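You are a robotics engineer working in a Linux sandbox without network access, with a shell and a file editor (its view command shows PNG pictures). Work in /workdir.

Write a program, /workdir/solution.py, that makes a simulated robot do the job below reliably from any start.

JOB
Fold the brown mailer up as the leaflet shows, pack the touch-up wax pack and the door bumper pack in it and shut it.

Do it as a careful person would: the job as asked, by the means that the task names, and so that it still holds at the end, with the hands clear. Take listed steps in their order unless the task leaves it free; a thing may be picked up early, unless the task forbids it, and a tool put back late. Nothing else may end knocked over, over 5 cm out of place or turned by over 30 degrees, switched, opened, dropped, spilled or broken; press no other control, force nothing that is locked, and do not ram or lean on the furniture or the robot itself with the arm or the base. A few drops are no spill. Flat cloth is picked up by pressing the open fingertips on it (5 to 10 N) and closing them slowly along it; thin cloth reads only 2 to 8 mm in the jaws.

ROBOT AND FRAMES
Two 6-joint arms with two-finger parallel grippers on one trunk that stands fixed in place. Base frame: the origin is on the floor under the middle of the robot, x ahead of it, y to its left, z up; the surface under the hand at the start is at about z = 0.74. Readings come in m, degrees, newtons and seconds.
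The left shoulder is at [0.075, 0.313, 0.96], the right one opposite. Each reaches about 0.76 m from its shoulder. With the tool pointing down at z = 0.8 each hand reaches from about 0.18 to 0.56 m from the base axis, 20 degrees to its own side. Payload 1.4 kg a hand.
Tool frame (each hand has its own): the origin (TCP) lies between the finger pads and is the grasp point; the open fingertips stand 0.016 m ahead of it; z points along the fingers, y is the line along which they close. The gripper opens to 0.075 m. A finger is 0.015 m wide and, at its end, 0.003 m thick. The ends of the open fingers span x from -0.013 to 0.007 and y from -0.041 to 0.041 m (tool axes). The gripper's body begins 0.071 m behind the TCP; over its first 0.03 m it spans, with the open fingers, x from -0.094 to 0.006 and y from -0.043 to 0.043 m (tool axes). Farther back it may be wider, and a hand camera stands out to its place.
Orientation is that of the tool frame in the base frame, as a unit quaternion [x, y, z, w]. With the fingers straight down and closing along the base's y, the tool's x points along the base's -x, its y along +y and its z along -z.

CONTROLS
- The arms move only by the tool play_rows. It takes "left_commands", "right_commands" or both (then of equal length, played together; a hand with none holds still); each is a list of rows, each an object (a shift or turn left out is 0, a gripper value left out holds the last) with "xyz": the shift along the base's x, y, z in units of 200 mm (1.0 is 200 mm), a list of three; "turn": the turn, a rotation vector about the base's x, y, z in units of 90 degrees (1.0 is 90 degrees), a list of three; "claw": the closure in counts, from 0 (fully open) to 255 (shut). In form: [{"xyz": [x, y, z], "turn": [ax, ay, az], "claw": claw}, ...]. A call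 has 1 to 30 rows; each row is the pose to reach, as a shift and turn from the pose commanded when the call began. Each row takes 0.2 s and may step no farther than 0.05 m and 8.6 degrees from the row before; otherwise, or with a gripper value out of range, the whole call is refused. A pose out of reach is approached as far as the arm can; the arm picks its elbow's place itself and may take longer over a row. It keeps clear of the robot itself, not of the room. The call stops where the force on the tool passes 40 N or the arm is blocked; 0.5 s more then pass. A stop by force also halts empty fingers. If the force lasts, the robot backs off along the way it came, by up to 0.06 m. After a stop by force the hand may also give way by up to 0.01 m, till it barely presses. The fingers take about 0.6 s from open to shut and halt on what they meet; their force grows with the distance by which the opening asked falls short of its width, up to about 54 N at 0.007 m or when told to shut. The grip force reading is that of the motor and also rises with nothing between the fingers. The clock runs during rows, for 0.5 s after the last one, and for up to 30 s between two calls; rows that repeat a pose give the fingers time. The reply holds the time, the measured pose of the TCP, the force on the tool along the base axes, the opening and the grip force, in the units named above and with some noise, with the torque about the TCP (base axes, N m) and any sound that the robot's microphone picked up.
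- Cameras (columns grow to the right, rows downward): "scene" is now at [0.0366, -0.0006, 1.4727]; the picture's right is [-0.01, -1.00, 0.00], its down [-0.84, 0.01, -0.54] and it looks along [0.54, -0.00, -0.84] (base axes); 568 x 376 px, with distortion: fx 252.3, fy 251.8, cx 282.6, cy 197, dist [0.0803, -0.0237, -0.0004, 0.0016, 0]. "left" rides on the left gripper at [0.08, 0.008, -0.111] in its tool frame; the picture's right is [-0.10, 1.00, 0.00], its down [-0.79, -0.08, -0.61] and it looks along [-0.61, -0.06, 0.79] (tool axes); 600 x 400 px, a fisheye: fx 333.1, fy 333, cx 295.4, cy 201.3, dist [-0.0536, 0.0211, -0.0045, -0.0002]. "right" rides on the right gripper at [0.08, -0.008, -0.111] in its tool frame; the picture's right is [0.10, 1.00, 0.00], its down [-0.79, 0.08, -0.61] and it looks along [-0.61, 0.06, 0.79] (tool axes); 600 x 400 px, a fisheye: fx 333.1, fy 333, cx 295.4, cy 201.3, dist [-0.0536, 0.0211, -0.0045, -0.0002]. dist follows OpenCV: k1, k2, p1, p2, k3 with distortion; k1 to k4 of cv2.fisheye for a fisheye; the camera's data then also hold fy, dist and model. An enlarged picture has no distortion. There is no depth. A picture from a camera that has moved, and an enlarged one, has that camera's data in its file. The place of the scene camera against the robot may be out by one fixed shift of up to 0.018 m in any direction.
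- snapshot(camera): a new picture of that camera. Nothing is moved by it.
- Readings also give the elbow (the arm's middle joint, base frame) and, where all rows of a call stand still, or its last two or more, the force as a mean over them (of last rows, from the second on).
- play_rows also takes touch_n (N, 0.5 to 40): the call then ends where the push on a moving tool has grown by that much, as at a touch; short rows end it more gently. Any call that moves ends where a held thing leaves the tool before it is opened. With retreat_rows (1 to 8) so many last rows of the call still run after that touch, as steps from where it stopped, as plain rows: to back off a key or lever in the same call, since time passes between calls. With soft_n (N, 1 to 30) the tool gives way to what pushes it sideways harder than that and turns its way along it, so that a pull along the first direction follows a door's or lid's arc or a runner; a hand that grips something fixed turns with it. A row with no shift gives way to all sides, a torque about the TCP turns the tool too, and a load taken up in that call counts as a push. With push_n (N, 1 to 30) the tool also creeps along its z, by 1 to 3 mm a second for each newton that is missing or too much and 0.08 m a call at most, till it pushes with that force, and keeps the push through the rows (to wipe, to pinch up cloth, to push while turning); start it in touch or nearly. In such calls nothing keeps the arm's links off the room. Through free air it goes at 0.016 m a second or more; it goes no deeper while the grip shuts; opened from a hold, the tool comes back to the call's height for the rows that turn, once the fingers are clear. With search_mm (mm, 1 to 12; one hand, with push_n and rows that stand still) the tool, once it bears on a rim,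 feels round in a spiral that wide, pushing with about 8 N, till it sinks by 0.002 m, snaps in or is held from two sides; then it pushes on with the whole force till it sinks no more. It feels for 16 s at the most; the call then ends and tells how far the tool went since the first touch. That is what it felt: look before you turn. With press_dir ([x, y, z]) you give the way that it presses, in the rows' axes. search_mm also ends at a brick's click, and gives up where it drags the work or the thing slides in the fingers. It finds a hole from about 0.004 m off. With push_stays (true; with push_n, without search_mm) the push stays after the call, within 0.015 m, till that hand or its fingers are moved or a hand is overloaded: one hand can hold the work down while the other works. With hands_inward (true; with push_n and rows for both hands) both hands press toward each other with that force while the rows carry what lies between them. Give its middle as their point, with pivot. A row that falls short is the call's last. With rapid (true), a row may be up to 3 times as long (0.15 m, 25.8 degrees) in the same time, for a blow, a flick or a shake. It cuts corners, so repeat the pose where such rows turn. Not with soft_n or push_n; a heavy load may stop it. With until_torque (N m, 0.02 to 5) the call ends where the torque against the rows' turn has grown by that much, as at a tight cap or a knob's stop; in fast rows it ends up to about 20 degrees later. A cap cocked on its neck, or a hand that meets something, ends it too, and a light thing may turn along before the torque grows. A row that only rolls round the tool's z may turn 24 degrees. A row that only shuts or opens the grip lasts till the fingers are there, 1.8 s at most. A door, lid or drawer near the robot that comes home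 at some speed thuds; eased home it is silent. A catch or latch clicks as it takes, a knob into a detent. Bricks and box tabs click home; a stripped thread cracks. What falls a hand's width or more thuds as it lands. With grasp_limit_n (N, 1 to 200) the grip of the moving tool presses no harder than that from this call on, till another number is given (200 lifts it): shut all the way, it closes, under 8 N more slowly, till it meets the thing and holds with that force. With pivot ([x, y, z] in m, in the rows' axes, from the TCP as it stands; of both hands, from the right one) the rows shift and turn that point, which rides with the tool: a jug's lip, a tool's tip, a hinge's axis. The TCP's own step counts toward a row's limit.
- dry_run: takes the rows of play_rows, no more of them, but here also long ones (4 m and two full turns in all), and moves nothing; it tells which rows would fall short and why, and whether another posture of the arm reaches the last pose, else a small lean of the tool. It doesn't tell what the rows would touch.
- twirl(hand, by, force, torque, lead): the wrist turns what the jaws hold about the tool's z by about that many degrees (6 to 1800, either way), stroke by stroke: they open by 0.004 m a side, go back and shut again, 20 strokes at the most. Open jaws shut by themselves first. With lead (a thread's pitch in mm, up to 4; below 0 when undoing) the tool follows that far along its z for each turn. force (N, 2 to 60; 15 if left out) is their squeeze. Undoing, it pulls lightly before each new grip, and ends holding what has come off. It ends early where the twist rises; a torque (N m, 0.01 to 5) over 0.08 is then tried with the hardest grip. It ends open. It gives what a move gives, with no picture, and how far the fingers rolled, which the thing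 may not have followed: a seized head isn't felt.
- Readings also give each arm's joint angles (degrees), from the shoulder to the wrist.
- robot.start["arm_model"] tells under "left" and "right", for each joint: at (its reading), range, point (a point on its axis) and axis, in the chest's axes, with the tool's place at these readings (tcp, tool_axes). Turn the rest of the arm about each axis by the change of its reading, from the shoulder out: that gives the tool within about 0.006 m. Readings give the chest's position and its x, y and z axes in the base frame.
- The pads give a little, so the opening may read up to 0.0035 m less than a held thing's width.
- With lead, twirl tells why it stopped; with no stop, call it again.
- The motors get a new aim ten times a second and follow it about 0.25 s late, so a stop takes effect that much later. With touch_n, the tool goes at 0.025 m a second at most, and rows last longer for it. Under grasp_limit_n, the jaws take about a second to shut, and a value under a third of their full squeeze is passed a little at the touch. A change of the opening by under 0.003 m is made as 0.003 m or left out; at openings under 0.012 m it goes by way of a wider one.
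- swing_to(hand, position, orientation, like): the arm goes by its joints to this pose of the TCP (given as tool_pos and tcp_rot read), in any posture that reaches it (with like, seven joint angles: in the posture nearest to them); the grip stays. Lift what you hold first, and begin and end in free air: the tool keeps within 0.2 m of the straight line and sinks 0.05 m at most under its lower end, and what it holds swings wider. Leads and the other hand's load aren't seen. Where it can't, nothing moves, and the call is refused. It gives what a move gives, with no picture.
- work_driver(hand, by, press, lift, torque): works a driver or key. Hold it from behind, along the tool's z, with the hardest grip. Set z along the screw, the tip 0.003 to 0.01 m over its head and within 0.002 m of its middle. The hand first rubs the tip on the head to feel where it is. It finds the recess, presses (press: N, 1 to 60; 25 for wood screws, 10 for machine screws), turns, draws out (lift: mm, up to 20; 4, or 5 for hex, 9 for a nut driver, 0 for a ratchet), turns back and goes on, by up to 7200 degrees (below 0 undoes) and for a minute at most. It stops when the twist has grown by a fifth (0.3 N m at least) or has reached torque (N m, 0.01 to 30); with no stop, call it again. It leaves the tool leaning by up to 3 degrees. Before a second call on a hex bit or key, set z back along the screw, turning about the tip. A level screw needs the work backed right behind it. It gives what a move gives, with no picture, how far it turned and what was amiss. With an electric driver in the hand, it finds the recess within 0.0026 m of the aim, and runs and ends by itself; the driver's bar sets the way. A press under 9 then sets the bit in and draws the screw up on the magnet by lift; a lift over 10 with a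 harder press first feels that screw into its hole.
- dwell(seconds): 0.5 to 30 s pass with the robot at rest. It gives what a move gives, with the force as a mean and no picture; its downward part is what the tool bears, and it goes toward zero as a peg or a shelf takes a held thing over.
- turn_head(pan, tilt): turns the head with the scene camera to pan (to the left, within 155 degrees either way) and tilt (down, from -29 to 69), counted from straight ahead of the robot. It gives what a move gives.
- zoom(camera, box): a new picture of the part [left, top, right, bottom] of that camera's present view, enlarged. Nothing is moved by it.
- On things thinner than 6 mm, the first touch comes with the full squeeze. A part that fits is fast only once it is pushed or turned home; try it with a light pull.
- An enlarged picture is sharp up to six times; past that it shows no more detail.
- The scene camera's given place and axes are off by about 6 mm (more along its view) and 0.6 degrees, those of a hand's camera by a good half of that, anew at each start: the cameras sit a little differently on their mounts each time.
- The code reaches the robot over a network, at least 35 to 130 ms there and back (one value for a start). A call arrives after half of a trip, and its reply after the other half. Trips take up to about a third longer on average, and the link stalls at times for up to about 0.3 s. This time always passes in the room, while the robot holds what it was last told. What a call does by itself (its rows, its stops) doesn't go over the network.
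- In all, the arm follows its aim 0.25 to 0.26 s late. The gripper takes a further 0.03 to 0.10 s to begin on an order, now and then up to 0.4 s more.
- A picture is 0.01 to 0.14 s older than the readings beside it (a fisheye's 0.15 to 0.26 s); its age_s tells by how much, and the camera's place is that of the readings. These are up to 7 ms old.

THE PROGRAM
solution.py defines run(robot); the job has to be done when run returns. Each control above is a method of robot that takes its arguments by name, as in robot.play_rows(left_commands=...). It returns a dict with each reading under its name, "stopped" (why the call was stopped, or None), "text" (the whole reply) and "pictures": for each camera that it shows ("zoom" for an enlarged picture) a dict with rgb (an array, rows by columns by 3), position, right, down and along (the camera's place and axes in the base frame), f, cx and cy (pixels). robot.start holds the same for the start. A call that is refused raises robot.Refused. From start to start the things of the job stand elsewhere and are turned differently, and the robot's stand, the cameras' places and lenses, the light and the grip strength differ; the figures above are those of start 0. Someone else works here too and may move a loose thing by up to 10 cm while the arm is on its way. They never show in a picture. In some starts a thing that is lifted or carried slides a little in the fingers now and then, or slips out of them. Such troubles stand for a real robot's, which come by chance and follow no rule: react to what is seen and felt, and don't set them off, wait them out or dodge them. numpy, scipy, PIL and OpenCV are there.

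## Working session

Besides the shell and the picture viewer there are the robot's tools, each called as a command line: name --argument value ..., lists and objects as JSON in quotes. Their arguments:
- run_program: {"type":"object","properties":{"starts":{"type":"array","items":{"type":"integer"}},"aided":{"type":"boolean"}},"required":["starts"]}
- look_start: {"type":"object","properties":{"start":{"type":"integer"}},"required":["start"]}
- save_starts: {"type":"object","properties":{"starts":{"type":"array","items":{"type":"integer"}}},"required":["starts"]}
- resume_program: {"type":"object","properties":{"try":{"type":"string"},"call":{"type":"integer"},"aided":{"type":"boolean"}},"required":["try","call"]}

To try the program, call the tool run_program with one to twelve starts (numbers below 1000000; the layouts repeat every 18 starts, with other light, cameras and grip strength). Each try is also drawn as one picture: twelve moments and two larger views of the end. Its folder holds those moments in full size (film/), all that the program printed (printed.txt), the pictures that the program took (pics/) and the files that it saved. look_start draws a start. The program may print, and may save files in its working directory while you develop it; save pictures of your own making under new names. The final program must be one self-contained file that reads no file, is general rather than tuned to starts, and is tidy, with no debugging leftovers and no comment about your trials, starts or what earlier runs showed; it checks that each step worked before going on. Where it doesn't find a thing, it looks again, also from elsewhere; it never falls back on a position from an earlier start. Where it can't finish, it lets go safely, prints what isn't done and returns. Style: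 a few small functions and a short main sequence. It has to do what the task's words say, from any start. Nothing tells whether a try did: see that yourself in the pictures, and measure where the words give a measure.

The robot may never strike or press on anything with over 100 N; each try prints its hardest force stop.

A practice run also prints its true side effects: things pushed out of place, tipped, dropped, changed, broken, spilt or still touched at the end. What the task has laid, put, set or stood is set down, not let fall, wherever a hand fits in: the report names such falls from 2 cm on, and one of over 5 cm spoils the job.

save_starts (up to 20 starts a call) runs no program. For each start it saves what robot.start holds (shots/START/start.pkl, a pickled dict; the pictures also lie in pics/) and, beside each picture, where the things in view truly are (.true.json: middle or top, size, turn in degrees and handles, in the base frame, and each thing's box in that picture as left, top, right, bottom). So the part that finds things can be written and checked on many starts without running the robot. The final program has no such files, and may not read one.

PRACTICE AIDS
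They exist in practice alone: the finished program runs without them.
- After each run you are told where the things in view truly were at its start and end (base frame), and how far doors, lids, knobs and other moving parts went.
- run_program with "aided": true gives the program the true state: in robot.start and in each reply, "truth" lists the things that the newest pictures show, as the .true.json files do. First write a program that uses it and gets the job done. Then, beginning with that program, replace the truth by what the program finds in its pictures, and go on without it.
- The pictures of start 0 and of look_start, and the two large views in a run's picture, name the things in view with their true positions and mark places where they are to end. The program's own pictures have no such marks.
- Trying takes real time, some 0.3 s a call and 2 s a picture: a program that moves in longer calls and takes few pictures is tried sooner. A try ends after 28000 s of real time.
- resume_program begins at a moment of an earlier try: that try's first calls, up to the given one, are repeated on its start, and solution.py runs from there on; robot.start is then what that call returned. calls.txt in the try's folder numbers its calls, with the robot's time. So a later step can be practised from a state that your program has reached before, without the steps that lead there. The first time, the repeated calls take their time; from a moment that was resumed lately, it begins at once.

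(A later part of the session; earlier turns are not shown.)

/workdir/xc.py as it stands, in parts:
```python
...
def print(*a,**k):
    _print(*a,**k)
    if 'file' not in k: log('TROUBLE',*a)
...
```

View /workdir/runs/128_start77/film.png

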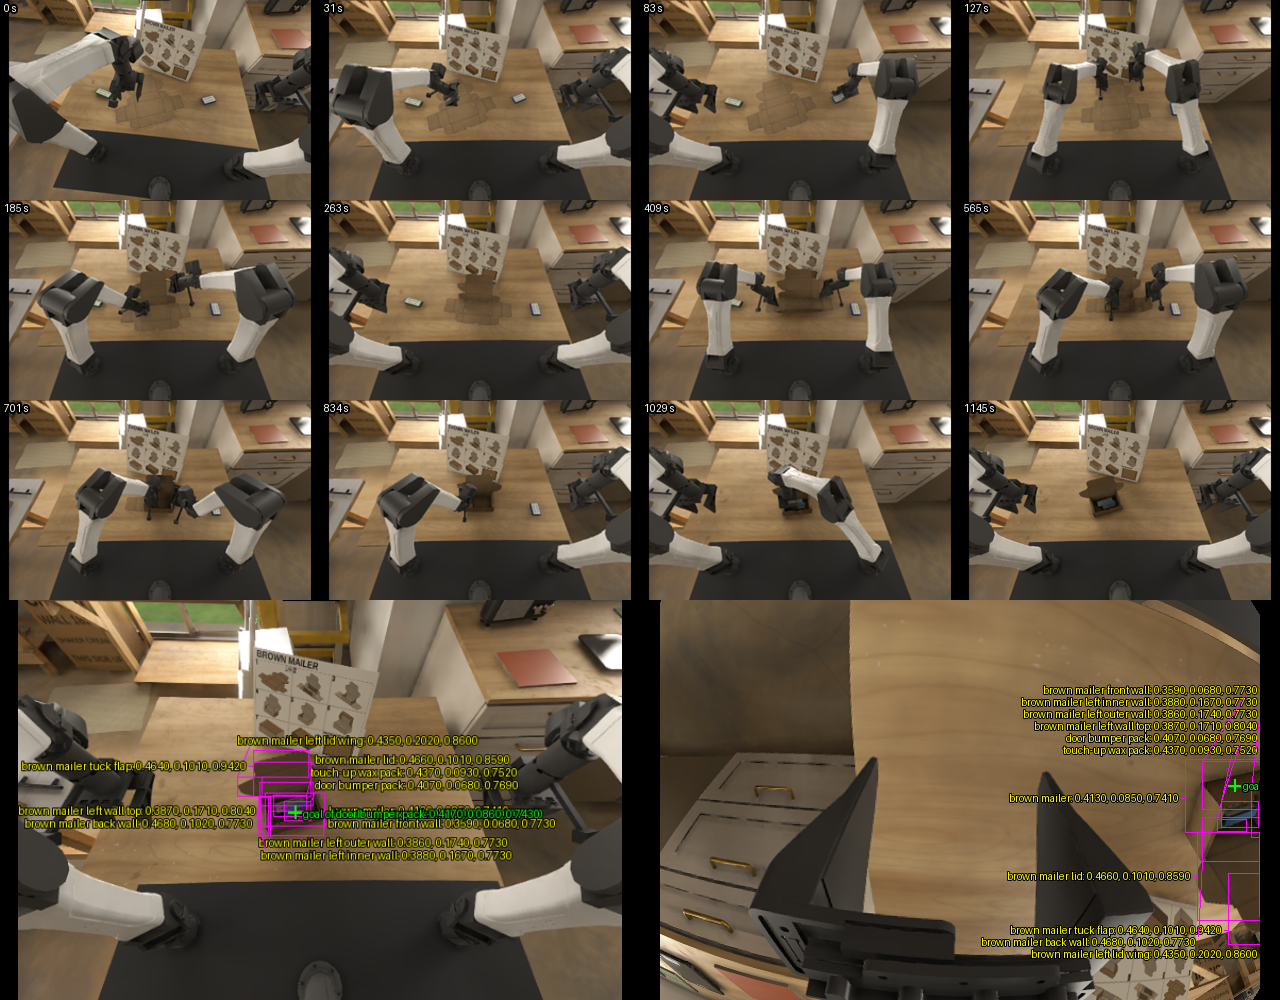

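```bash
cd /workdir; python3 - <<'E'
import cv2,numpy as np
P='/workdir/runs/128_start77/pics/%s.png'
n=['461_zoom','462_zoom','480_zoom','481_zoom','485_zoom','503_zoom','504_zoom','490_right','600_zoom']
a=[cv2.resize(cv2.convertScaleAbs(cv2.imread(P%k),alpha=1.5),(568,377)) for k in n]
for i,k in zip(a,n): cv2.putText(i,k,(5,20),0,.7,(255,255,255),2)
cv2.imwrite('tmp/a.png',np.vstack([np.hstack(a[i:i+3]) for i in (0,3,6)]))
E
cat src/c_arm.py src/e_steps.py src/h_shut.py
```

```text
# ---------------------------------------------------------------- arms

Goal = namedtuple("Goal", "tip axes force jaws lever", defaults=(np.zeros(3), None, 0))
JOINTS = [0, 1, 3, 4, 5, 6]
TIP = 16.0
PALM = 87.0
OPEN = 75.0
DOWN = spin(0, 180, 0)
STIFFNESS = np.radians([80, 80, 80, 10, 10, 10])
FRICTION = np.array([0.27, 0.65, 0.53, 0.42, 0.42, 0.38])
MOST_GIVE = 17.5
FLEX = np.array([0.12, 0.12, 0.15, 0.3, 0.5, 0.5])


class Arm:
    """An arm's joints: what they read, how far that is off, and what to command so that the fingertips arrive."""

    def __init__(self, side, start):
        model, chest = start["arm_model"][side], np.array(start["chest axes"]).T
        self.side, self.sign = side, SIDES[side]
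        self.home, self.limits = np.array(model["at"])[JOINTS], np.array(model["range"])[JOINTS]
        self.pivots = (np.array(model["point"])[JOINTS] @ chest.T + start["chest position"]) * 1e3
        self.shafts = unit(np.array(model["axis"])[JOINTS] @ chest.T)
        self.axes = Rotation.from_matrix(chest @ np.array(model["tool_axes"]).T).as_matrix()
        self.tip = (chest @ model["tcp"] + start["chest position"]) * 1e3 + TIP * self.axes[:, 2]
        self.offsets, self.joints, self.jaws, self.tilt = np.zeros(6), self.home, OPEN, 0
        self.read(start)
        self.restart()

    def read(self, reply):
        self.read_axes = Rotation.from_quat(reply[f"{self.side}_tcp_rot"]).as_matrix()
        self.read_tip = np.array(reply[f"{self.side}_tool_pos"]) * 1e3 + TIP * self.read_axes[:, 2]
        self.joints = self.solve(self.read_tip, self.read_axes, np.array(reply[f"{self.side}_joint angles"])[JOINTS])
        self.width, self.squeeze = reply[f"{self.side}_grip_width"] * 1e3, reply[f"{self.side}_gripper_force"]

    def restart(self):
        """Takes the place where the arm stands as the one that it was sent to, which holds only roughly."""
        self.command, self.aim, self.drift = Goal(self.read_tip, self.read_axes), self.joints, np.zeros(6)
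        self.goal, self.adrift = Goal(*self.true_pose()), True

    def chain(self, joints):
        """Fingertip, tool axes, and each joint's pivot and shaft."""
        turn, shift, pivots, shafts = np.eye(3), np.zeros(3), [], []
        for pivot, shaft, angle in zip(self.pivots, self.shafts, joints - self.home):
            pivots.append(turn @ pivot + shift)
            shafts.append(turn @ shaft)
            turn = turn @ spin(*shaft * angle)
            shift = pivots[-1] - turn @ pivot
        return turn @ self.tip + shift, turn @ self.axes, np.array(pivots), np.array(shafts)

    def solve(self, tip, axes, joints):
        for _ in range(60):
            at, turned, pivots, shafts = self.chain(joints)
            miss = np.r_[tip - at, 4 * turn_between(turned, axes)]
            if np.linalg.norm(miss) < 0.02:
                break
            slopes = np.vstack([np.radians(np.cross(shafts, at - pivots)).T, 4 * shafts.T])
            step = np.linalg.solve(slopes.T @ slopes + 0.01 * np.eye(6), slopes.T @ miss)
            joints = joints + step * min(1, 15 / abs(step).max())
            joints[2] = max(joints[2], 28)
        return joints

    def reaches(self, tip, axes):
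        """Whether the arm gets there with a bent elbow and no joint at its stop."""
        joints = self.solve(tip, axes, self.home)
        inside = (joints > self.limits[:, 0] + 8) & (joints < self.limits[:, 1] - 8)
        return inside.all() and joints[2] > 48 and np.linalg.norm(self.chain(joints)[0] - tip) < 1

    def torques(self, joints, force, lever=0):
        """The joint torques (N m) that carry the arm's weight, and those that exert a force so far behind the fingertip."""
        tip, axes, pivots, shafts = self.chain(joints)
        centres = [pivots[0], *(pivots[1:4] + pivots[2:5]) / 2, pivots[5], tip + axes @ (-30, 0, -116)]
        weights = np.array([0, 9.8, 9.8, 3.9, 3.9, 7.8])
        moments = [weights[k:] @ (centres[k:] - pivots[k]) for k in range(6)]
        return ((shafts * np.cross(moments, (0, 0, 1))).sum(1) / 1e3,
                (shafts * np.cross(tip - lever * axes[:, 2] - pivots, force)).sum(1) / 1e3)

    def bend(self, joints):
        """By how much the true joint angles exceed those that are read."""
        return self.offsets - FLEX * self.torques(joints, np.zeros(3))[0]

    def true_pose(self, joints=None):
        joints = self.joints if joints is None else joints
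        return self.chain(joints + self.bend(joints))[:2]

    def lead(self, goal):
        """The pose to command for a goal: ahead of it by the joints' friction and by the give under the force."""
        bend = self.bend(self.aim)
        aim = self.solve(goal.tip, goal.axes, self.aim + bend) - bend
        self.drift = np.clip(self.drift + (aim - self.aim) / 0.1, -1, 1)
        self.aim, self.goal = aim, goal
        give = self.torques(aim, goal.force, goal.lever)[1] / STIFFNESS
        give *= MOST_GIVE / max(MOST_GIVE, np.linalg.norm(give @ self.chain(aim)[3]))
        return Goal(*self.chain(aim + self.drift * FRICTION + give)[:2], jaws=goal.jaws)

    def rows(self, commands):
        """The rows of one call that leads through the commanded poses."""
        (tip, axes, *_), self.command = self.command, commands[-1]
        rows = []
        for command in commands:
            shift = command.tip - tip - TIP * (command.axes - axes)[:, 2]
            rows.append({"xyz": (shift / 200).tolist(), "turn": (turn_between(axes, command.axes) / 90).tolist()})
            if command.jaws is not None:
                rows[-1]["claw"], self.jaws = int(round(255 * (1 - command.jaws / OPEN))), command.jaws
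        return rows


def between(start, end, count):
    """Evenly spaced goals after start, up to end."""
    turn = turn_between(start.axes, end.axes)
    opening = end.jaws if start.jaws is None else start.jaws
    return [Goal(start.tip + part * (end.tip - start.tip), spin(*part * turn) @ start.axes,
                 start.force + part * (end.force - start.force),
                 None if end.jaws is None else opening + part * (end.jaws - opening), end.lever)
            for part in np.arange(1, count + 1) / count]


def in_step(routes, pace, swing):
    """Goals along the arms' routes, as many for each, at most pace (mm) and swing (degrees) apart."""
    def rows_needed(start, end):
        way = np.linalg.norm(end.tip - start.tip) + 2 * np.linalg.norm(end.force - start.force)
        return int(np.ceil(max(1, way / pace, np.linalg.norm(turn_between(start.axes, end.axes)) / swing)))
    paths = {arm: [] for arm in routes}
    for leg in range(1, max(map(len, routes.values()))):
        ends = {arm: (route[min(leg, len(route)) - 1], route[min(leg, len(route) - 1)]) for arm, route in routes.items()}
        count = max(rows_needed(*pair) for pair in ends.values())
        for arm, pair in ends.items():
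            paths[arm] += between(*pair, count)
    return paths


class Rig:
    """The robot, its two arms and what is known of the mailer."""

    def __init__(self, robot):
        self.robot = robot
        self.arms = self.left, self.right = Arm("left", robot.start), Arm("right", robot.start)
        self.shape, self.clicks = {}, 0

    def call(self, name, **arguments):
        try:
            reply = getattr(self.robot, name)(**arguments)
        except self.robot.Refused as refusal:
            raise Trouble(f"{name} was refused ({refusal})") from refusal
        self.clicks += reply["text"].count("click")
        for arm in self.arms:
            if f"{arm.side}_tool_pos" in reply:
                arm.read(reply)
        return reply

    def move(self, routes, pace=30, **options):
        """Leads the arms through their goals together; it goes on after a slip or a row that falls just short."""
        paths = in_step({arm: [arm.goal, *route] for arm, route in routes.items()}, pace, min(5.5, pace / 2))
        paths = {arm: [*map(arm.lead, path)] for arm, path in paths.items()}
        resting = {arm: Goal(arm.read_tip, arm.read_axes) for arm in self.arms if arm not in routes}
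        while any(paths.values()):
            paths = in_step({arm: [arm.command, *path] for arm, path in paths.items()}, 45, 8)
            reply = self.call("play_rows", **{f"{arm.side}_commands": arm.rows(path[:30]) for arm, path in paths.items()}, **options)
            slipped = re.search(r"row (\d+).*left the tool", reply["stopped"] or "")
            short = re.search(r"(\w+) hand out of reach.*?row (\d+).*short by ([\d.]+) m and ([\d.]+) deg", reply["text"])
            if slipped:
                paths = {arm: paths.get(arm, [])[int(slipped[1]) - 1:] or [arm.command] for arm in self.arms}
                for arm in self.arms:
                    arm.command, arm.adrift = resting.get(arm, Goal(arm.read_tip, arm.read_axes)), True
            elif short and not reply["stopped"] and float(short[3]) < 0.016 and float(short[4]) < 8:
                for arm, path in paths.items():
                    arm.command, paths[arm] = path[int(short[2]) - 1], path[int(short[2]):]
                    if arm.side == short[1]:
                        arm.command, arm.adrift = Goal(arm.read_tip, arm.read_axes), True
            elif reply["stopped"] or "out of reach" in reply["text"]:
                for arm in self.arms if reply["stopped"] else routes:
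                    arm.restart()
                raise Trouble(f"a move was cut short ({reply['stopped'] or 'out of reach'})")
            else:
                paths = {arm: path[30:] for arm, path in paths.items()}

    def swing(self, arm, goal):
        """Sends an arm to a goal by its joints, after which its commanded pose is exactly known."""
        arm.aim = arm.home
        tip, axes = arm.lead(goal)[:2]
        reply = self.call("swing_to", hand=arm.side, position=((tip - TIP * axes[:, 2]) / 1e3).tolist(),
                          orientation=Rotation.from_matrix(axes).as_quat().tolist(), like=np.insert(arm.aim, 2, 0).tolist())
        arm.command, arm.adrift = Goal(tip, axes), False
        if reply["stopped"]:
            arm.restart()
            raise Trouble(f"a swing was cut short ({reply['stopped']})")

    def goal(self, tip, axes, force=(0, 0, 0), jaws=0):
        """A goal given in the mailer's frame."""
        yaw = spin(0, 0, self.shape["yaw"])
        return Goal(yaw @ tip + (self.shape["x"], self.shape["y"], TABLE), yaw @ axes, yaw @ force, jaws)

    def other(self, arm):
        return self.right if arm is self.left else self.left

    def place_of(self, arm):
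        """Where an arm's fingertips are in the mailer's frame."""
        tip = arm.true_pose()[0]
        return (tip - (self.shape["x"], self.shape["y"], TABLE)) @ spin(0, 0, self.shape["yaw"])


def posture(arm, lean=0, pitch=0, turn=0, roll=0):
    """Tool axes: the wrist pitched toward the robot, leaned out to its own side and then swung to the front.

    The gripper's bulky side faces away from the robot; a roll of 90 turns it toward the other arm.
    """
    return (spin(0, 0, arm.sign * turn) @ spin(-arm.sign * lean, 0, 0) @ spin(0, -pitch, 0) @ DOWN
            @ spin(0, 0, arm.sign * roll))


# ---------------------------------------------------------------- moving and holding the mailer

def on_table(shape, point):
    return spin(0, 0, shape["yaw"]) @ point + (shape["x"], shape["y"], TABLE)


def outreach(arm, tip):
    """How far a place is from an arm's shoulder, seen from above."""
    return np.linalg.norm((tip - arm.pivots[0])[:2])


def sliding_spots(rig, target):
    """A spot on the card for each hand: far apart, and in easy reach before and after the slide."""
    def strain(arm, spot):
        places = [on_table(shape, spot) for shape in (rig.shape, target)]
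        return max(max(0, 3 * (280 - tip[0]), outreach(arm, tip) - 510, -arm.sign * tip[1]) for tip in places)
    spots = [(0, 195), (0, 125), (30, 125)] + ([(-88, 118), (88, 118), (185, 108)] if rig.shape["back wall"] < 10 else [])
    pairs = [(np.array([*a, CARD]), np.array([b[0], -b[1], CARD])) for a in spots for b in spots]
    best = max(pairs, key=lambda pair: np.linalg.norm(pair[0] - pair[1]) - 5 * sum(map(strain, rig.arms, pair)))
    return dict(zip(rig.arms, best))


def slide(rig, target):
    """Presses a fingertip on either side of the mailer and slides it to the target x, y and yaw."""
    start, target = rig.shape, {**rig.shape, **target}
    stages = [{name: start[name] + part * (target[name] - start[name]) for name in ("x", "y", "yaw")}
              for part in np.linspace(0, 1, 7)]
    routes = {}
    for arm, spot in sliding_spots(rig, target).items():
        tips = [on_table(stage, spot) for stage in stages]
        pulls = 4 * unit(np.gradient(tips, axis=0)) - 8 * UP
        route = [(tips[0] + 70 * UP, 0 * UP), (tips[0] + 10 * UP, 0 * UP), (tips[0], -8 * UP), *zip(tips, pulls)]
        routes[arm] = [Goal(tip, posture(arm, 15, np.clip((outreach(arm, tip) - 400) / 6, 0, 25), -10), force, 0) for tip, force in route]
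    rig.move({arm: route[:1] for arm, route in routes.items()})
    rig.move({arm: route[1:] for arm, route in routes.items()}, 7)
    let_go(rig, *rig.arms)


def let_go(rig, *arms, lift=90, opening=30):
    """Eases the fingertips' push off where they stand, opens them if they pinch, and draws them back."""
    def route(arm):
        tip, axes, jaws = arm.true_pose()[0], arm.goal.axes, opening * (arm.width > 1)
        return [Goal(tip, axes, -5 * UP), *[Goal(tip + 2 * UP, axes, jaws=jaws)] * 3, Goal(tip - lift * axes[:, 2], axes)]
    rig.move({arm: route(arm) for arm in arms}, 12)


def hold(rig, arm, spot, axes, force=(0, 0, -20)):
    """Presses the card to the table with a fingertip."""
    rig.move({arm: [rig.goal((*spot, 110), axes)]})
    rig.move({arm: [rig.goal((*spot, 14), axes)]}, 15)
    rig.move({arm: [rig.goal((*spot, CARD), axes, push) for push in (0 * UP, -8 * UP, force)]}, 4)


def on_flap(rig, name, angle, reach, along, behind=0):
    """In the mailer's frame: the point so far from a flap's crease, along it and behind it, with the flap at an angle."""
    _, hinge, outward, _ = PANELS[name]
    axes, origin = panel_frames({**rig.shape, name: angle, "x": 0, "y": 0, "yaw": 0})[name]
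    return origin + axes @ (hinge + reach * outward + along * abs(outward[[1, 0, 2]]) - behind * UP) - TABLE * UP


def pad_goal(rig, point, axes, toward, force=(0, 0, 0), jaws=40):
    """A goal that puts one finger's end at a point, with the other finger toward the given side of it."""
    return rig.goal(point + axes[:, 1] * np.sign(axes[:, 1] @ toward) * jaws / 2, axes, force, abs(jaws))


def pry(rig, arm, name, width, along, axes, force, rise):
    """Lifts a flat flap's edge by the friction of a finger's pad till it stays ajar, then gets the pad under it."""
    inward, edge = -PANELS[name].outward, on_flap(rig, name, 0, width, along, CARD / 2)

    def pad(point, push=(0, 0, 0)):
        return pad_goal(rig, point, axes, inward, push)

    def missed():
        return (arm.true_pose()[0] - arm.goal.tip) @ spin(0, 0, rig.shape["yaw"])

    def landing(push):
        return [pad(edge - 9 * inward + 10 * UP), pad(edge - 9 * inward, -2.5 * UP), pad(edge, push * inward - 2.5 * UP)]

    def lifted(angle):
        radial, rising = cos(angle) * inward - sin(angle) * UP, sin(angle) * inward + cos(angle) * UP
        return pad(edge + width * (inward - radial) + give * radial, force * (radial + min(0.5, angle / 30) * rising))
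    rig.move({arm: [pad(edge - 12 * inward + 70 * UP)]})
    rig.move({arm: [pad(edge - 12 * inward + 12 * UP), pad(edge - 12 * inward - 4 * UP, -4 * UP)]}, 6)
    edge[2] += missed()[2] - 4
    rig.move({arm: landing(force)}, 6)
    start, give = rig.place_of(arm), missed() @ inward
    for arc in (3, 10, 20), (28,), (36,), (44,), (52,):
        rig.move({arm: [*map(lifted, arc)]}, 4)
        if rig.place_of(arm)[2] - start[2] > rise:
            break
    rig.call("dwell", seconds=4)
    rig.move({arm: [pad(edge - 10 * inward + 20 * UP), *landing(2)]}, 6)


def push_goal(rig, name, angle, reach, along, behind, axes, force, jaws=0):
    """A goal that pushes a flap shut: with the closed fingers, or with the pad of the trailing one if they are open."""
    point, beyond = (on_flap(rig, name, angle, reach, along, depth) for depth in (behind, behind - 1))
    return pad_goal(rig, point, axes, -PANELS[name].outward, force * (beyond - point), jaws)


def rim_goal(rig, name, angle, width, along, axes, force, overlap=16):
    """A goal that pushes a flap shut with the pad of one open finger, which reaches so far past the flap's edge."""
    edge, face, beyond = (on_flap(rig, name, angle, width - back, along, depth) for back, depth in ((0, 1.5), (overlap, 1.5), (0, 0.5)))
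    point = edge + overlap * axes[:, 2] if axes[:, 2] @ (beyond - edge) < 0 else face
    point[2] = max(point[2], 11)
    return pad_goal(rig, point, axes, -PANELS[name].outward, force * (beyond - edge), 26)


def push_along(rig, arm, route, force, most):
    """Follows goals whose forces are of unit size, pushing as hard as it takes; the holding hand braces against it."""
    holder, held = rig.other(arm), rig.other(arm).goal
    for goal in route:
        for _ in range(3):
            brace = held._replace(force=held.force - 0.6 * force * goal.force * (1, 1, 0))
            rig.move({arm: [goal._replace(force=force * goal.force)], holder: [brace]}, 8)
            lag, spare = (goal.tip - arm.true_pose()[0]) @ goal.force, most - force
            force = np.clip(force + lag / 4 + most / 20, 0, most)
            if lag < 5 or spare < 0.5:
                break
    return held


def overbend(rig, arm, route, force, most):
    """Follows a route that folds a flap well past square, waits for the crease to take a set, and eases back."""
    held = push_along(rig, arm, route, force, most)
    rig.call("dwell", seconds=8)
    back = [goal._replace(force=0 * UP) for goal in route[-2:len(route) // 3:-1]]
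    rig.move({arm: back, rig.other(arm): [held]}, 10)


def draw_back(rig, arm, distance=80):
    """Draws the fingers back along their length."""
    rig.move({arm: [arm.goal._replace(tip=arm.goal.tip - distance * arm.goal.axes[:, 2], force=0 * UP)]}, 15)


def enter(rig, arm, goal, distance=80):
    """Brings the fingers to a goal along their length."""
    rig.move({arm: [goal._replace(tip=goal.tip - distance * goal.axes[:, 2], force=0 * UP)]})
    rig.move({arm: [goal]}, 12)


def hold_floor(rig, arm, v=25):
    hold(rig, arm, (-17, arm.sign * v), posture(arm, 9, 18), -19 * UP)


def hold_side_flap(rig, arm, u):
    hold(rig, arm, (u, arm.sign * 138), posture(arm, 39, -4), -18 * UP)


# ---------------------------------------------------------------- shutting the box

def carry_box(rig, target):
    """Pinches the front wall and slides the box to the target x, y and yaw."""
    def grip(jaws=0):
        return rig.goal(on_flap(rig, "front wall", 90, 42, -22), posture(rig.right, 38, 0, 0, 90), jaws=jaws)
    start, route = rig.shape, []
    enter(rig, rig.right, grip(32))
    rig.move({rig.right: [grip()] * 6}, grasp_limit_n=30)
    for part in np.linspace(0, 1, 5):
        rig.shape = {**start, **{name: start[name] + part * (target[name] - start[name]) for name in target}}
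        route.append(grip())
    rig.move({rig.right: route}, 8)
    let_go(rig, rig.right)


def tuck_grip(rig, arm, angle, force=(0, 0, 0), jaws=0):
    """A goal with the fingers on either side of the tuck flap, bent to an angle."""
    axes = spin(0, -angle - rig.shape["lid"], 0) @ posture(arm, 50, 0, 0, 90)
    return rig.goal(on_flap(rig, "tuck flap", angle, 30, arm.sign * 24), axes, force, jaws)


def hold_tuck(rig, arm, press):
    angle = rig.shape["tuck flap"]
    enter(rig, arm, tuck_grip(rig, arm, angle, jaws=45), 70)
    rig.move({arm: [tuck_grip(rig, arm, angle)] * 6}, grasp_limit_n=30)
    rig.move({arm: [tuck_grip(rig, arm, angle, -press * UP)]}, 8)


def fold_wing(rig, arm):
    hold_tuck(rig, rig.other(arm), 7)
    swing_flap(rig, arm, f"{arm.side} lid wing", 185, lambda _: posture(arm, 55, 0, 10, 110), 4)
    let_go(rig, rig.other(arm))


def back_box(rig):
    """Puts the left fingertips behind the back wall; returns a function that braces them against the other hand's goals."""
    backing = rig.goal((63, 2, 46), posture(rig.left, 58, 0, -26, 10))
    rig.move({rig.left: [backing._replace(tip=backing.tip + (-20, 150, 90))]})
    rig.move({rig.left: [backing._replace(tip=backing.tip + (9, 0, 0)), backing]}, 12)
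    return lambda goals: {rig.right: goals, rig.left: [backing._replace(force=-0.5 * goal.force * (1, 1, 0)) for goal in goals]}


def fold_tuck(rig):
    """Twists the tuck flap forward on the upright lid, while the other hand backs the box."""
    def twisted(angle, force):
        return tuck_grip(rig, rig.right, angle, (force * sin(angle), 0, -force))
    braced = back_box(rig)
    hold_tuck(rig, rig.right, 2)
    rig.shape["lid"] = 0
    rig.move(braced([twisted(angle, 2.5) for angle in np.linspace(rig.shape["tuck flap"], 80, 7)]), 8)
    rig.call("dwell", seconds=8)
    rig.move(braced([twisted(62, 1.2), twisted(48, 0)]), 8)
    let_go(rig, rig.right)
    draw_back(rig, rig.left)


def corner_goal(rig, point, toward, pitch, jaws, lid, along, across):
    """A goal that puts one open finger of the right hand at a point and pushes along the lid and across it."""
    axes = spin(0, -pitch, 0) @ posture(rig.right, 42 - pitch / 2, 0, 0, 90)
    force = spin(0, -lid, 0) @ (-across, 0, -along)
    return pad_goal(rig, point + spin(0, -pitch, 0) @ (0, 0, 3.5), axes, (toward, 0, 0), force, jaws)


def astride(rig, lid, tuck, along=0, across=0, gap=0):
    """A goal with one fingertip on the tuck flap and the other on the lid."""
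    rig.shape["lid"] = lid
    front, rear = on_flap(rig, "tuck flap", tuck, 37, 0, 2.5 + gap), on_flap(rig, "lid", lid, 74, 0, 2.5)
    pitch = max(6, np.degrees(np.arctan2(*(rear - front)[[2, 0]])) - 5)
    return corner_goal(rig, front, 1, pitch, min(64, np.linalg.norm(rear - front)), lid, along, across)


def on_lid(rig, lid, pitch, jaws, along, across, reach=74):
    return corner_goal(rig, on_flap(rig, "lid", lid, reach, 0, 2.5), -1, pitch, jaws, lid, along, across)


def press_home(rig, braced):
    """Presses anew, harder and nearer the lid's edge, as long as the fingertip is felt to stand too high."""
    for force in 7, 9, 10:
        if rig.place_of(rig.right)[2] > 67:
            rig.move(braced([on_lid(rig, 74, 10, 56, 0, 0), on_lid(rig, 76, 10, 56, 0, 0, 90), on_lid(rig, 92, 10, 56, 0, force, 90)]), 8)


def shut_lid(rig):
    """Takes the corner of lid and tuck flap between the fingers, steers the flap in and presses the lid home."""
    def steer(goals, lead):
        rig.move(braced([goal._replace(tip=goal.tip + lead) for goal in goals]), 12)
        return np.clip(lead + 0.7 * (goals[-1].tip - right.true_pose()[0]), -15, 15)
    left, right = rig.arms
    lid, rest, lead, braced = rig.shape["lid"], rig.shape["tuck flap"], np.zeros(3), back_box(rig)
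    pressing = [stage for stage in ((74, 28, 48, 3, 2.4), (77, 14, 54, 0, 3), (84, 10, 56, 0, 3), (92, 10, 56, 0, 7)) if stage[0] > lid - 8]
    if lid < 72:
        enter(rig, right, astride(rig, lid, rest, gap=6), 50)
        stages = (max(lid, 20), rest + 3, 0.5, 0.4), (38, rest + 10, 1.2, 0.5), (46, rest + 22, 2.4, 0.2), (48, 92, 4.6, -0.2)
        lead = steer([astride(rig, *stage) for stage in stages], lead)
        for stage in (50, 105, 5, 0.4), (53, 111, 5, 1), (59, 112, 5, 1.2), (65, 111, 5, 1.4), (71, 109, 4.5, 1.6):
            lead = steer([astride(rig, *stage)], lead)
    else:
        enter(rig, right, on_lid(rig, lid - 6, 14, 54, 0, 0), 50)
    for stage in pressing:
        lead = 0.6 * lead
        steer([on_lid(rig, *stage)], lead)
    press_home(rig, braced)
    rig.call("dwell", seconds=10)
    rig.move({right: [Goal(right.true_pose()[0] + rise * UP, right.goal.axes) for rise in (3, 60)]}, 8)
    draw_back(rig, left)
```

View /workdir/tmp/a.png

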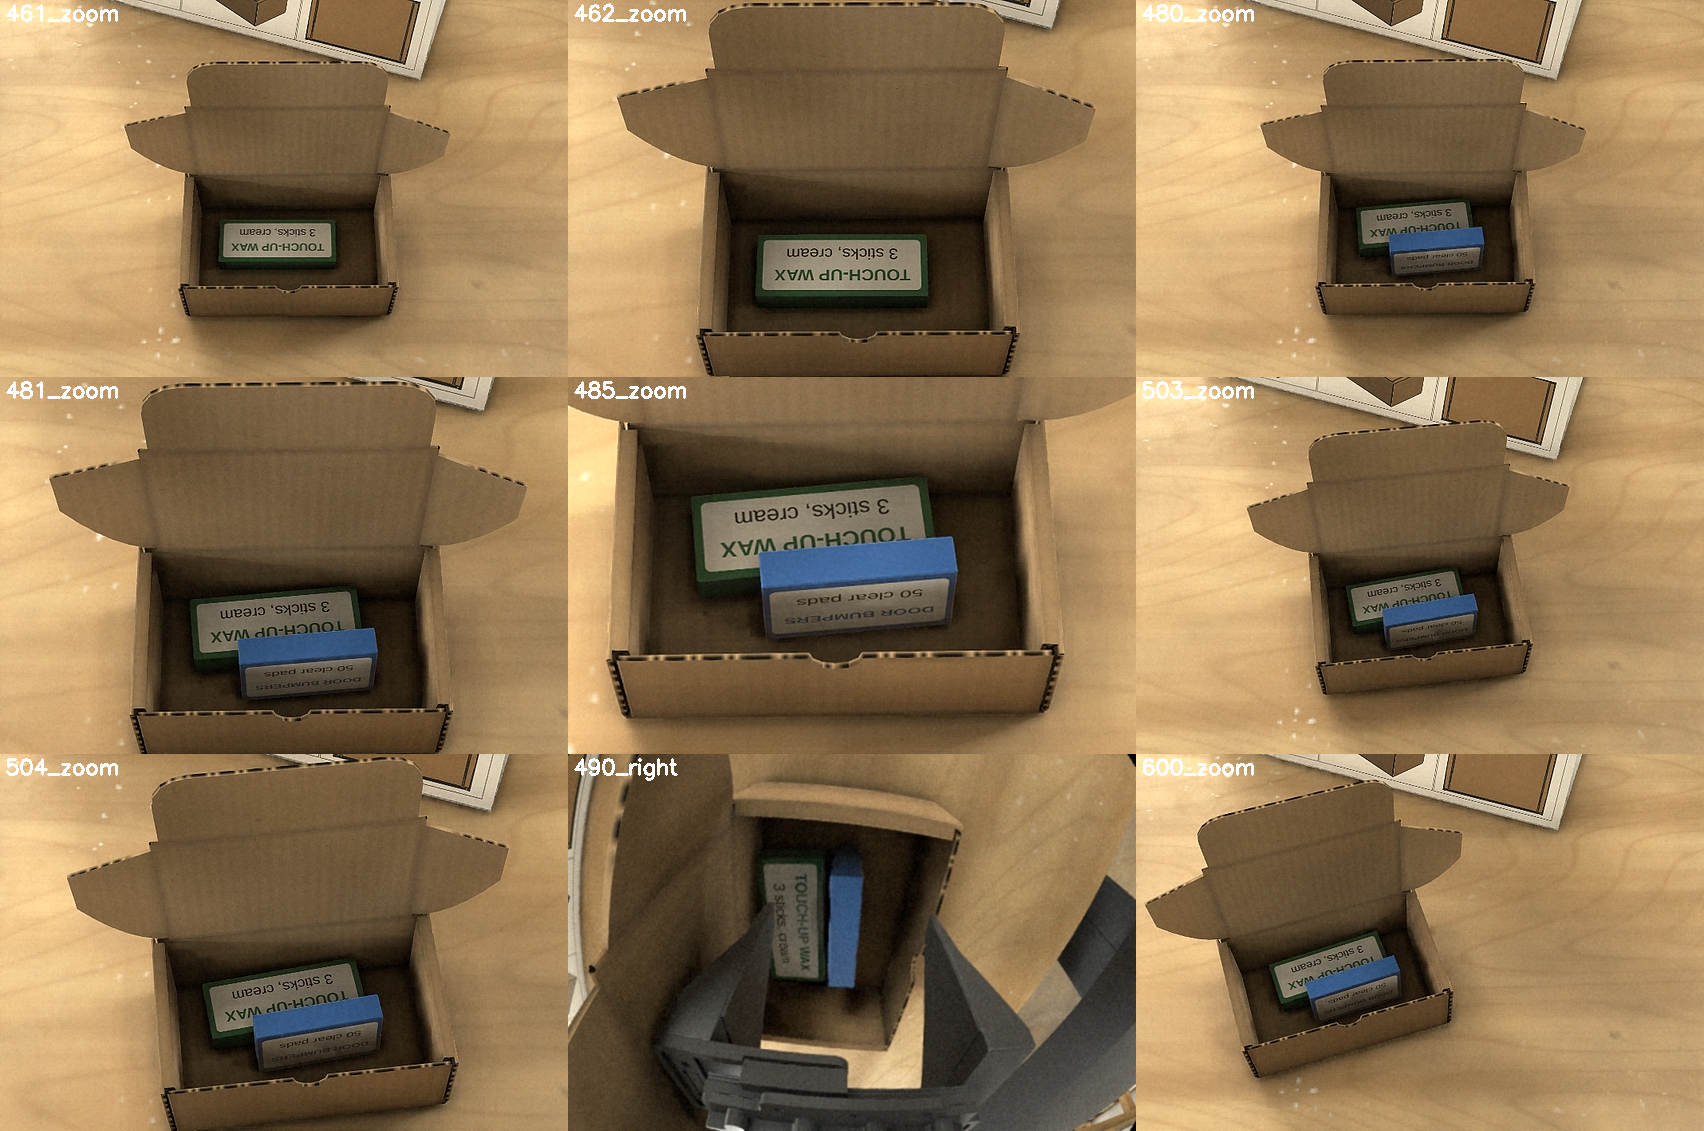

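```bash
cd /workdir; cat xc.py; cat x.py; cat src/f_fold.py | sed -n '120,197p'
```

```text
_survey=survey
def diffs(rig):
    s=true_shape(rig); out=''
    if 'x' in s and hasattr(rig,'anchor'):
        keep=dict(rig.shape); follow(rig); t=rig.shape; rig.shape=keep
        out='d(%+.0f %+.0f %+.1f)'%tuple(keep[k]-t[k] for k in('x','y','yaw'))+(' tilt%s'%s['tilt'] if s['tilt']>1 else '')
    for k,v in SHORT.items():
        a,b=rig.shape[k],s.get(k)
        if abs(a)>=1 or abs(b or 0)>=1: out+=' %s=%.0f'%(v,a)+('' if b is None else '/%.0f'%b if abs(a-b)>3 else '.')
    return '%.0f %.0f %.0f '%tuple(rig.shape[k] for k in('x','y','yaw'))+out
_shape_view=shape_view
def shape_view(rig,*a):
    rig.lastview=_shape_view(rig,*a); return rig.lastview
def survey(rig,outcomes=({},),worked=(),slip=7):
    before=dict(rig.shape)
    try: _survey(rig,outcomes,worked,slip)
    finally:
        v=rig.__dict__.pop('lastview',rig.overview)
        log(rig.n,'SV',diffs(rig),'ag %.2f'%np.divide(*agreement(v,rig.shape)))
        pickle.dump(dict(picture=v.picture,camera=tuple(v.camera),before=before,shape=dict(rig.shape),outcomes=outcomes,worked=list(worked),slip=slip,truth=true_shape(rig)),open('sv_%03d.pkl'%rig.n,'wb'))
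_attempt=attempt; NOW=['']
def attempt(rig,action,*arguments):
    name=action.__name__+''.join('_'+(a.side[0] if isinstance(a,Arm) else a.name[0]) for a in arguments if isinstance(a,(Arm,Pack)))
    if action.__name__==STOP: raise SystemExit
    rig.__dict__.pop('lastview',0); save(rig,'%03d_%s'%(rig.n,name)); NOW[0]=action.__name__
    try: return _attempt(rig,action,*arguments)
    finally: NOW[0]=''
_move=Rig.move
def move(rig,routes,*a,**k):
    try: _move(rig,routes,*a,**k)
    finally:
        f=traceback.extract_stack()[-2]
        if NOW[0]:
            for arm in routes:
                if not(f.name=='push_along' and arm is not [*routes][0]): show(rig,arm,'%s:%d'%(f.name,f.lineno))
        if NOW[0] in PEEK and f.name in PEEK[NOW[0]]: peek(rig,f.name,(0,0,60),170)
Rig.move=move
_packs_in=packs_in
def packs_in(view,pack,*a):
    r=_packs_in(view,pack,*a); log('  pack_in',pack.name,[tuple(f) for f in r]); return r
_lies=lies_in_box
def lies_in_box(rig,pack,level):
    r=_lies(rig,pack,level)
    if r and pack.name not in rig.packed: rig.packed.append(pack.name)
    return r
_print=print
def print(*a,**k):
    _print(*a,**k)
    if 'file' not in k: log('TROUBLE',*a)
def whole(rig):
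    global stow_pack,lies_in_box,bring_to
    try:
        if not hasattr(rig,'anchor'):
            calibrate(rig); rig.anchor=(true_shape(rig),dict(rig.shape)); rig.packed=[]; tlog(rig,'cal')
        if not hasattr(rig,'near'): clear_table(rig); rig.near=1
        fold_box(rig)
        if len(rig.packed)<2:
            if rig.packed: stow_pack(rig,PACKS[1],CARD+PACK_HEIGHT)
            else: fill_box(rig)
        if rig.shape['tuck flap']>35: rig.shape.update({'left lid wing':max(86,rig.shape['left lid wing']),'right lid wing':max(86,rig.shape['right lid wing'])})
        shut_box(rig); log('DONE')
    except Trouble as t:
        log('GAVE UP',t); back_off(rig)
    except SystemExit: log('STOPPED')
STOP='none'; PEEK={}; FINE=('F','B','rt','ri','ro','lt','li','lo')
experiment=whole
    pry(rig, arm, top, 67.4, 0, posture(arm, 10, 10), 5, 38)
    overbend(rig, arm, [rim(*stage) for stage in ((3, 22, 20), (15, 28, 30), (30, 33, 30), (45, 37, 30), (60, 40, 30), (75, 42, 30))], 1, 4)
    draw_back(rig, arm)
    let_go(rig, rig.other(arm))


def press_ears(rig, arm):
    """Presses on the top edges of both ears on an arm's side and draws them together, which stands their walls upright."""
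    def on_ears(height, jaws, press=0):
        return rig.goal((2.7, arm.sign * inboard, height), posture(arm, 51, 0, 3 - rig.shape["yaw"], -90), -press * UP, jaws)
    inboard = 76 + np.mean([30 * cos(rig.shape[f"{arm.side} {end} ear"]) for end in ("front", "back")])
    rig.move({arm: [on_ears(135, OPEN)]})
    rig.move({arm: [on_ears(76, OPEN), on_ears(65, OPEN), on_ears(65, OPEN, 17)]}, 6)
    rig.move({arm: between(arm.goal, on_ears(54.5, 31, 18), 9)})
    rig.move({arm: [on_ears(55, 34.5, 16)] * 2})


def inner_wall_goal(rig, arm, raised, curled, lean, jaws=60, reach=41, gap=3.5, force=1):
    """A goal with one finger's pad on the inner wall and the other finger behind the outer wall."""
    outer, top, inner = side_panels(arm)
    rig.shape.update({outer: raised, top: curled / 2})
    along, pitch = (np.interp(curled, (60, 100), ends) for ends in ((5, 19), (42, 49)))
    return push_goal(rig, inner, curled / 2, reach, along, gap, posture(arm, lean, pitch), force, -jaws)


def level_inner_wall(rig, arm):
    """Stands the outer wall upright by pushing the inner wall over till it lies level above the box."""
    raised, top, inner = (rig.shape[name] for name in side_panels(arm))
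    raised, curled = min(raised, 55), min(top + inner, 112)
    stages = (55, 35, 35), (69, 45, 32), (78, 58, 29), (81, 75, 26), (81, 93, 23)
    if curled > 75:
        stages = [(angle, 112, 100 - angle, 54) for angle in (65, 75, 85, 90)]
    hold_floor(rig, rig.other(arm))
    enter(rig, arm, inner_wall_goal(rig, arm, raised, curled, 35, gap=18, force=0), 60)
    push_along(rig, arm, [inner_wall_goal(rig, arm, *stage) for stage in stages], 1.5, 6)
    let_go(rig, rig.other(arm))


def click_tabs(rig, arm):
    """Sinks astride the double wall till the palm presses on its top, and pinches it till the tabs click into their slots.

    A firm pinch brings the tabs over the slots, a twist of the wrist dips them in, and easing the jaws lets them sink.
    """
    def astride(height, press, jaws, twist=0):
        tip = 26, arm.sign * (89.5 + 44 * sin(twist)), height
        return rig.goal(tip, posture(arm, -twist, 50), -press * UP, jaws)._replace(lever=PALM)
    closing = [inner_wall_goal(rig, arm, 90, *stage, 2, 0) for stage in ((156, -11, 32, 36), (170, -6, 17, 35))]
    rig.move({arm: closing[:1]}, 4)
    rig.move({arm: [closing[1], astride(31, 0, 13), astride(20, 11, 14)]}, 2)
    height = np.clip(rig.place_of(arm)[2], 19, 25)
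    for twist in 9, 11, 13, 13:
        for stage in (10, 14, -4), (10, 0, -4), (17, 0, twist), (18, 14, 4):
            if not rig.clicks:
                rig.move({arm: [astride(height, *stage)] * 3}, 4)


def roll_side(rig, arm):
    """Rolls the inner wall down with one finger while the other backs the outer wall, and locks it."""
    trapped = rig.shape[f"{arm.side} wall top"] + rig.shape[f"{arm.side} inner wall"] > 160 or arm is rig.left
    level_inner_wall(rig, arm)
    if trapped:
        park(rig, rig.other(arm))
    else:
        press_ears(rig, rig.left)
    rolling = [inner_wall_goal(rig, arm, 90, *stage, 38, 2, 3) for stage in ((100, 20, 52), (118, 11, 47), (140, 0, 37))]
    rig.clicks = 0
    with suppress(Trouble):
        rig.move({arm: [goal._replace(force=goal.force * UP) for goal in rolling]}, 4, grasp_limit_n=200)
        click_tabs(rig, arm)
    let_go(rig, arm, lift=10)
    if not rig.clicks:
        unrolling = [*rolling[::-1], inner_wall_goal(rig, arm, 70, 100, 35, OPEN)]
        rig.move({arm: [goal._replace(force=0 * UP) for goal in unrolling]}, 6)
    rig.move({arm: [arm.goal._replace(tip=arm.goal.tip + 80 * UP)]}, 15)
    if not trapped:
        let_go(rig, rig.left)
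    if rig.clicks:
        return {f"{arm.side} tabs": True, **dict(zip(side_panels(arm), (90, 80, 100))), "front wall": 88, "back wall": 86}
```

```bash
cd /workdir; cat > probe.py <<'E'
def run(robot):
    s = robot.start
    print({k: s[k] for k in s if k.startswith('right_') and 'joint' not in k}, s.get('stopped'), s['text'][-300:])
    for r in robot.snapshot(camera="right"), robot.zoom(camera="scene", box=[220, 120, 360, 213]):
        print([(t['name'], t.get('centre'), t.get('yaw'), t.get('tilt')) for t in r.get('truth', []) if 'pack' in t['name'] or t['name'] == 'brown mailer'])
E
cp probe.py solution.py
```

```text
(no output)
```

resume_program --try "128_start77" --call 420 --aided true

```text
start 77: the program ran to its end; ended at 955 s after 2 calls; force stops 1, the hardest at 74 N; side effects: care pads is still touched; picture: runs/129_start77/film.png
truly, at the start (base frame, m): brown mailer middle [0.371, 0.11, 0.741], turned -70.0 degrees; touch-up wax pack middle [0.443, 0.44, 0.749], turned -108.0 degrees; brown mailer inside top [0.375, 0.111, 0.743], turned -70.0 degrees; door bumper pack middle [0.469, -0.278, 0.749], turned -66.0 degrees; brown mailer left front ear middle [0.25, 0.187, 0.741], turned to -0.0 degrees (shut 90.0, open 0.0); brown mailer left outer wall middle [0.328, 0.227, 0.741], turned to -0.0 degrees (shut 90.0, open 0.0); brown mailer left wall top middle [0.316, 0.26, 0.741], turned to 0.0 degrees (shut 90.0, open 0.0); brown mailer front wall middle [0.289, 0.079, 0.741], turned to 0.0 degrees (shut 90.0, open 0.0); brown mailer left inner wall middle [0.304, 0.292, 0.741], turned to 0.0 degrees (shut 90.0, open 0.0); brown mailer left back ear middle [0.413, 0.248, 0.741], turned to 0.0 degrees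 (shut 90.0, open 0.0); brown mailer back wall middle [0.454, 0.14, 0.741], turned to -0.0 degrees (shut 90.0, open 0.0); brown mailer right front ear middle [0.33, -0.028, 0.741], turned to -0.0 degrees (shut 90.0, open 0.0); brown mailer right outer wall middle [0.414, -0.008, 0.741], turned to -0.0 degrees (shut 90.0, open 0.0); brown mailer left lid wing middle [0.499, 0.269, 0.741], turned to 0.0 degrees (shut 90.0, open 0.0); brown mailer lid middle [0.535, 0.17, 0.741], turned to -0.0 degrees (shut 90.0, open 0.0); brown mailer right back ear middle [0.492, 0.032, 0.741], turned to 0.0 degrees (shut 90.0, open 0.0)
truly, at the end (base frame, m): brown mailer middle [0.399, 0.001, 0.741], turned -90.0 degrees; touch-up wax pack middle [0.411, 0.011, 0.752], turned 90.0 degrees; brown mailer inside top [0.403, 0.001, 0.743], turned -90.0 degrees; door bumper pack middle [0.391, -0.005, 0.842], turned 90.0 degrees; brown mailer lid middle [0.454, 0.001, 0.859], turned to 3.4 degrees (shut 90.0, open 0.0); brown mailer front wall middle [0.342, 0.002, 0.773], turned to 89.4 degrees (shut 90.0, open 0.0); brown mailer right wall top middle [0.399, -0.089, 0.805], turned to 82.8 degrees (shut 90.0, open 0.0); brown mailer back wall middle [0.456, 0.001, 0.773], turned to 89.3 degrees (shut 90.0, open 0.0); brown mailer tuck flap middle [0.45, 0.001, 0.942], turned to -0.7 degrees (shut 90.0, open 0.0); brown mailer left wall top middle [0.4, 0.092, 0.804], turned to 92.8 degrees (shut 90.0, open 0.0); brown mailer right inner wall middle [0.399, -0.085, 0.774], turned to 96.5 degrees (shut 90.0, open 0.0); brown mailer right lid wing middle [0.45, -0.104, 0.86], turned to 9.6 degrees (shut 90.0, open 0.0); brown mailer right front ear middle [0.367, -0.089, 0.772],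 turned to 89.5 degrees (shut 90.0, open 0.0); brown mailer right outer wall middle [0.399, -0.092, 0.773], turned to 89.6 degrees (shut 90.0, open 0.0); brown mailer right back ear middle [0.431, -0.089, 0.772], turned to 89.5 degrees (shut 90.0, open 0.0); brown mailer left inner wall middle [0.4, 0.088, 0.773], turned to 86.5 degrees (shut 90.0, open 0.0)
truly, parts that move: brown mailer left front ear turns from 90 (shut) to 0 (open) degrees: -0 at the start, -11.6 to 148.6 on the way, 89.5 at the end; brown mailer left outer wall turns from 90 (shut) to 0 (open) degrees: -0 at the start, -0.4 to 90.4 on the way, 89.6 at the end; brown mailer left wall top turns from 90 (shut) to 0 (open) degrees: 0 at the start, -0.1 to 99.4 on the way, 92.8 at the end; brown mailer front wall turns from 90 (shut) to 0 (open) degrees: 0 at the start, 0 to 140.5 on the way, 89.4 at the end; brown mailer left inner wall turns from 90 (shut) to 0 (open) degrees: 0 at the start, 0 to 109.3 on the way, 86.5 at the end; brown mailer left back ear turns from 90 (shut) to 0 (open) degrees: 0 at the start, -4.9 to 146.1 on the way, 89.5 at the end; brown mailer back wall turns from 90 (shut) to 0 (open) degrees: -0 at the start, -0 to 138 on the way, 89.3 at the end; brown mailer right front ear turns from 90 (shut) to 0 (open) degrees: -0 at the start, -11.6 to 148.3 on the way, 89.5 at the end
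{'right_tool_pos': [0.3837, -0.006, 0.8535], 'right_tcp_rot': [-0.68, 0.722, -0.08, 0.1], 'right_force': [-4.1, -5.9, 0.3], 'right_ft_torque': [0.08, 0.0, 0.08], 'right_grip_width': 0.0509, 'right_gripper_force': 12.3, 'right_elbow': [0.1802, -0.1591, 1.166]} None 8, 0.0, 82.8, 48.0, 100.4, -37.8]
right_elbow: [0.1802, -0.1591, 1.166]
right joints allow a turn about the tool's z of: [160.0, -80.0]
chest position: [0.0, 0.0, 0.9599]
chest axes: [[1.0, 0.0, 0.0], [0.0, 1.0, 0.0], [0.0, 0.0, 1.0]]
head pan, tilt: [-0.1, 62.0]
stops so far: 1, the hardest at 74 N
[('brown mailer', [0.399, 0.001, 0.741], -90.0, 0), ('touch-up wax pack', [0.411, 0.011, 0.752], 90.0, 0), ('door bumper pack', [0.391, -0.005, 0.842], 90.0, 16)]
[('brown mailer', [0.399, 0.001, 0.741], -90.0, 0), ('touch-up wax pack', [0.411, 0.011, 0.752], 90.0, 0), ('door bumper pack', [0.391, -0.005, 0.842], 90.0, 16)]
```

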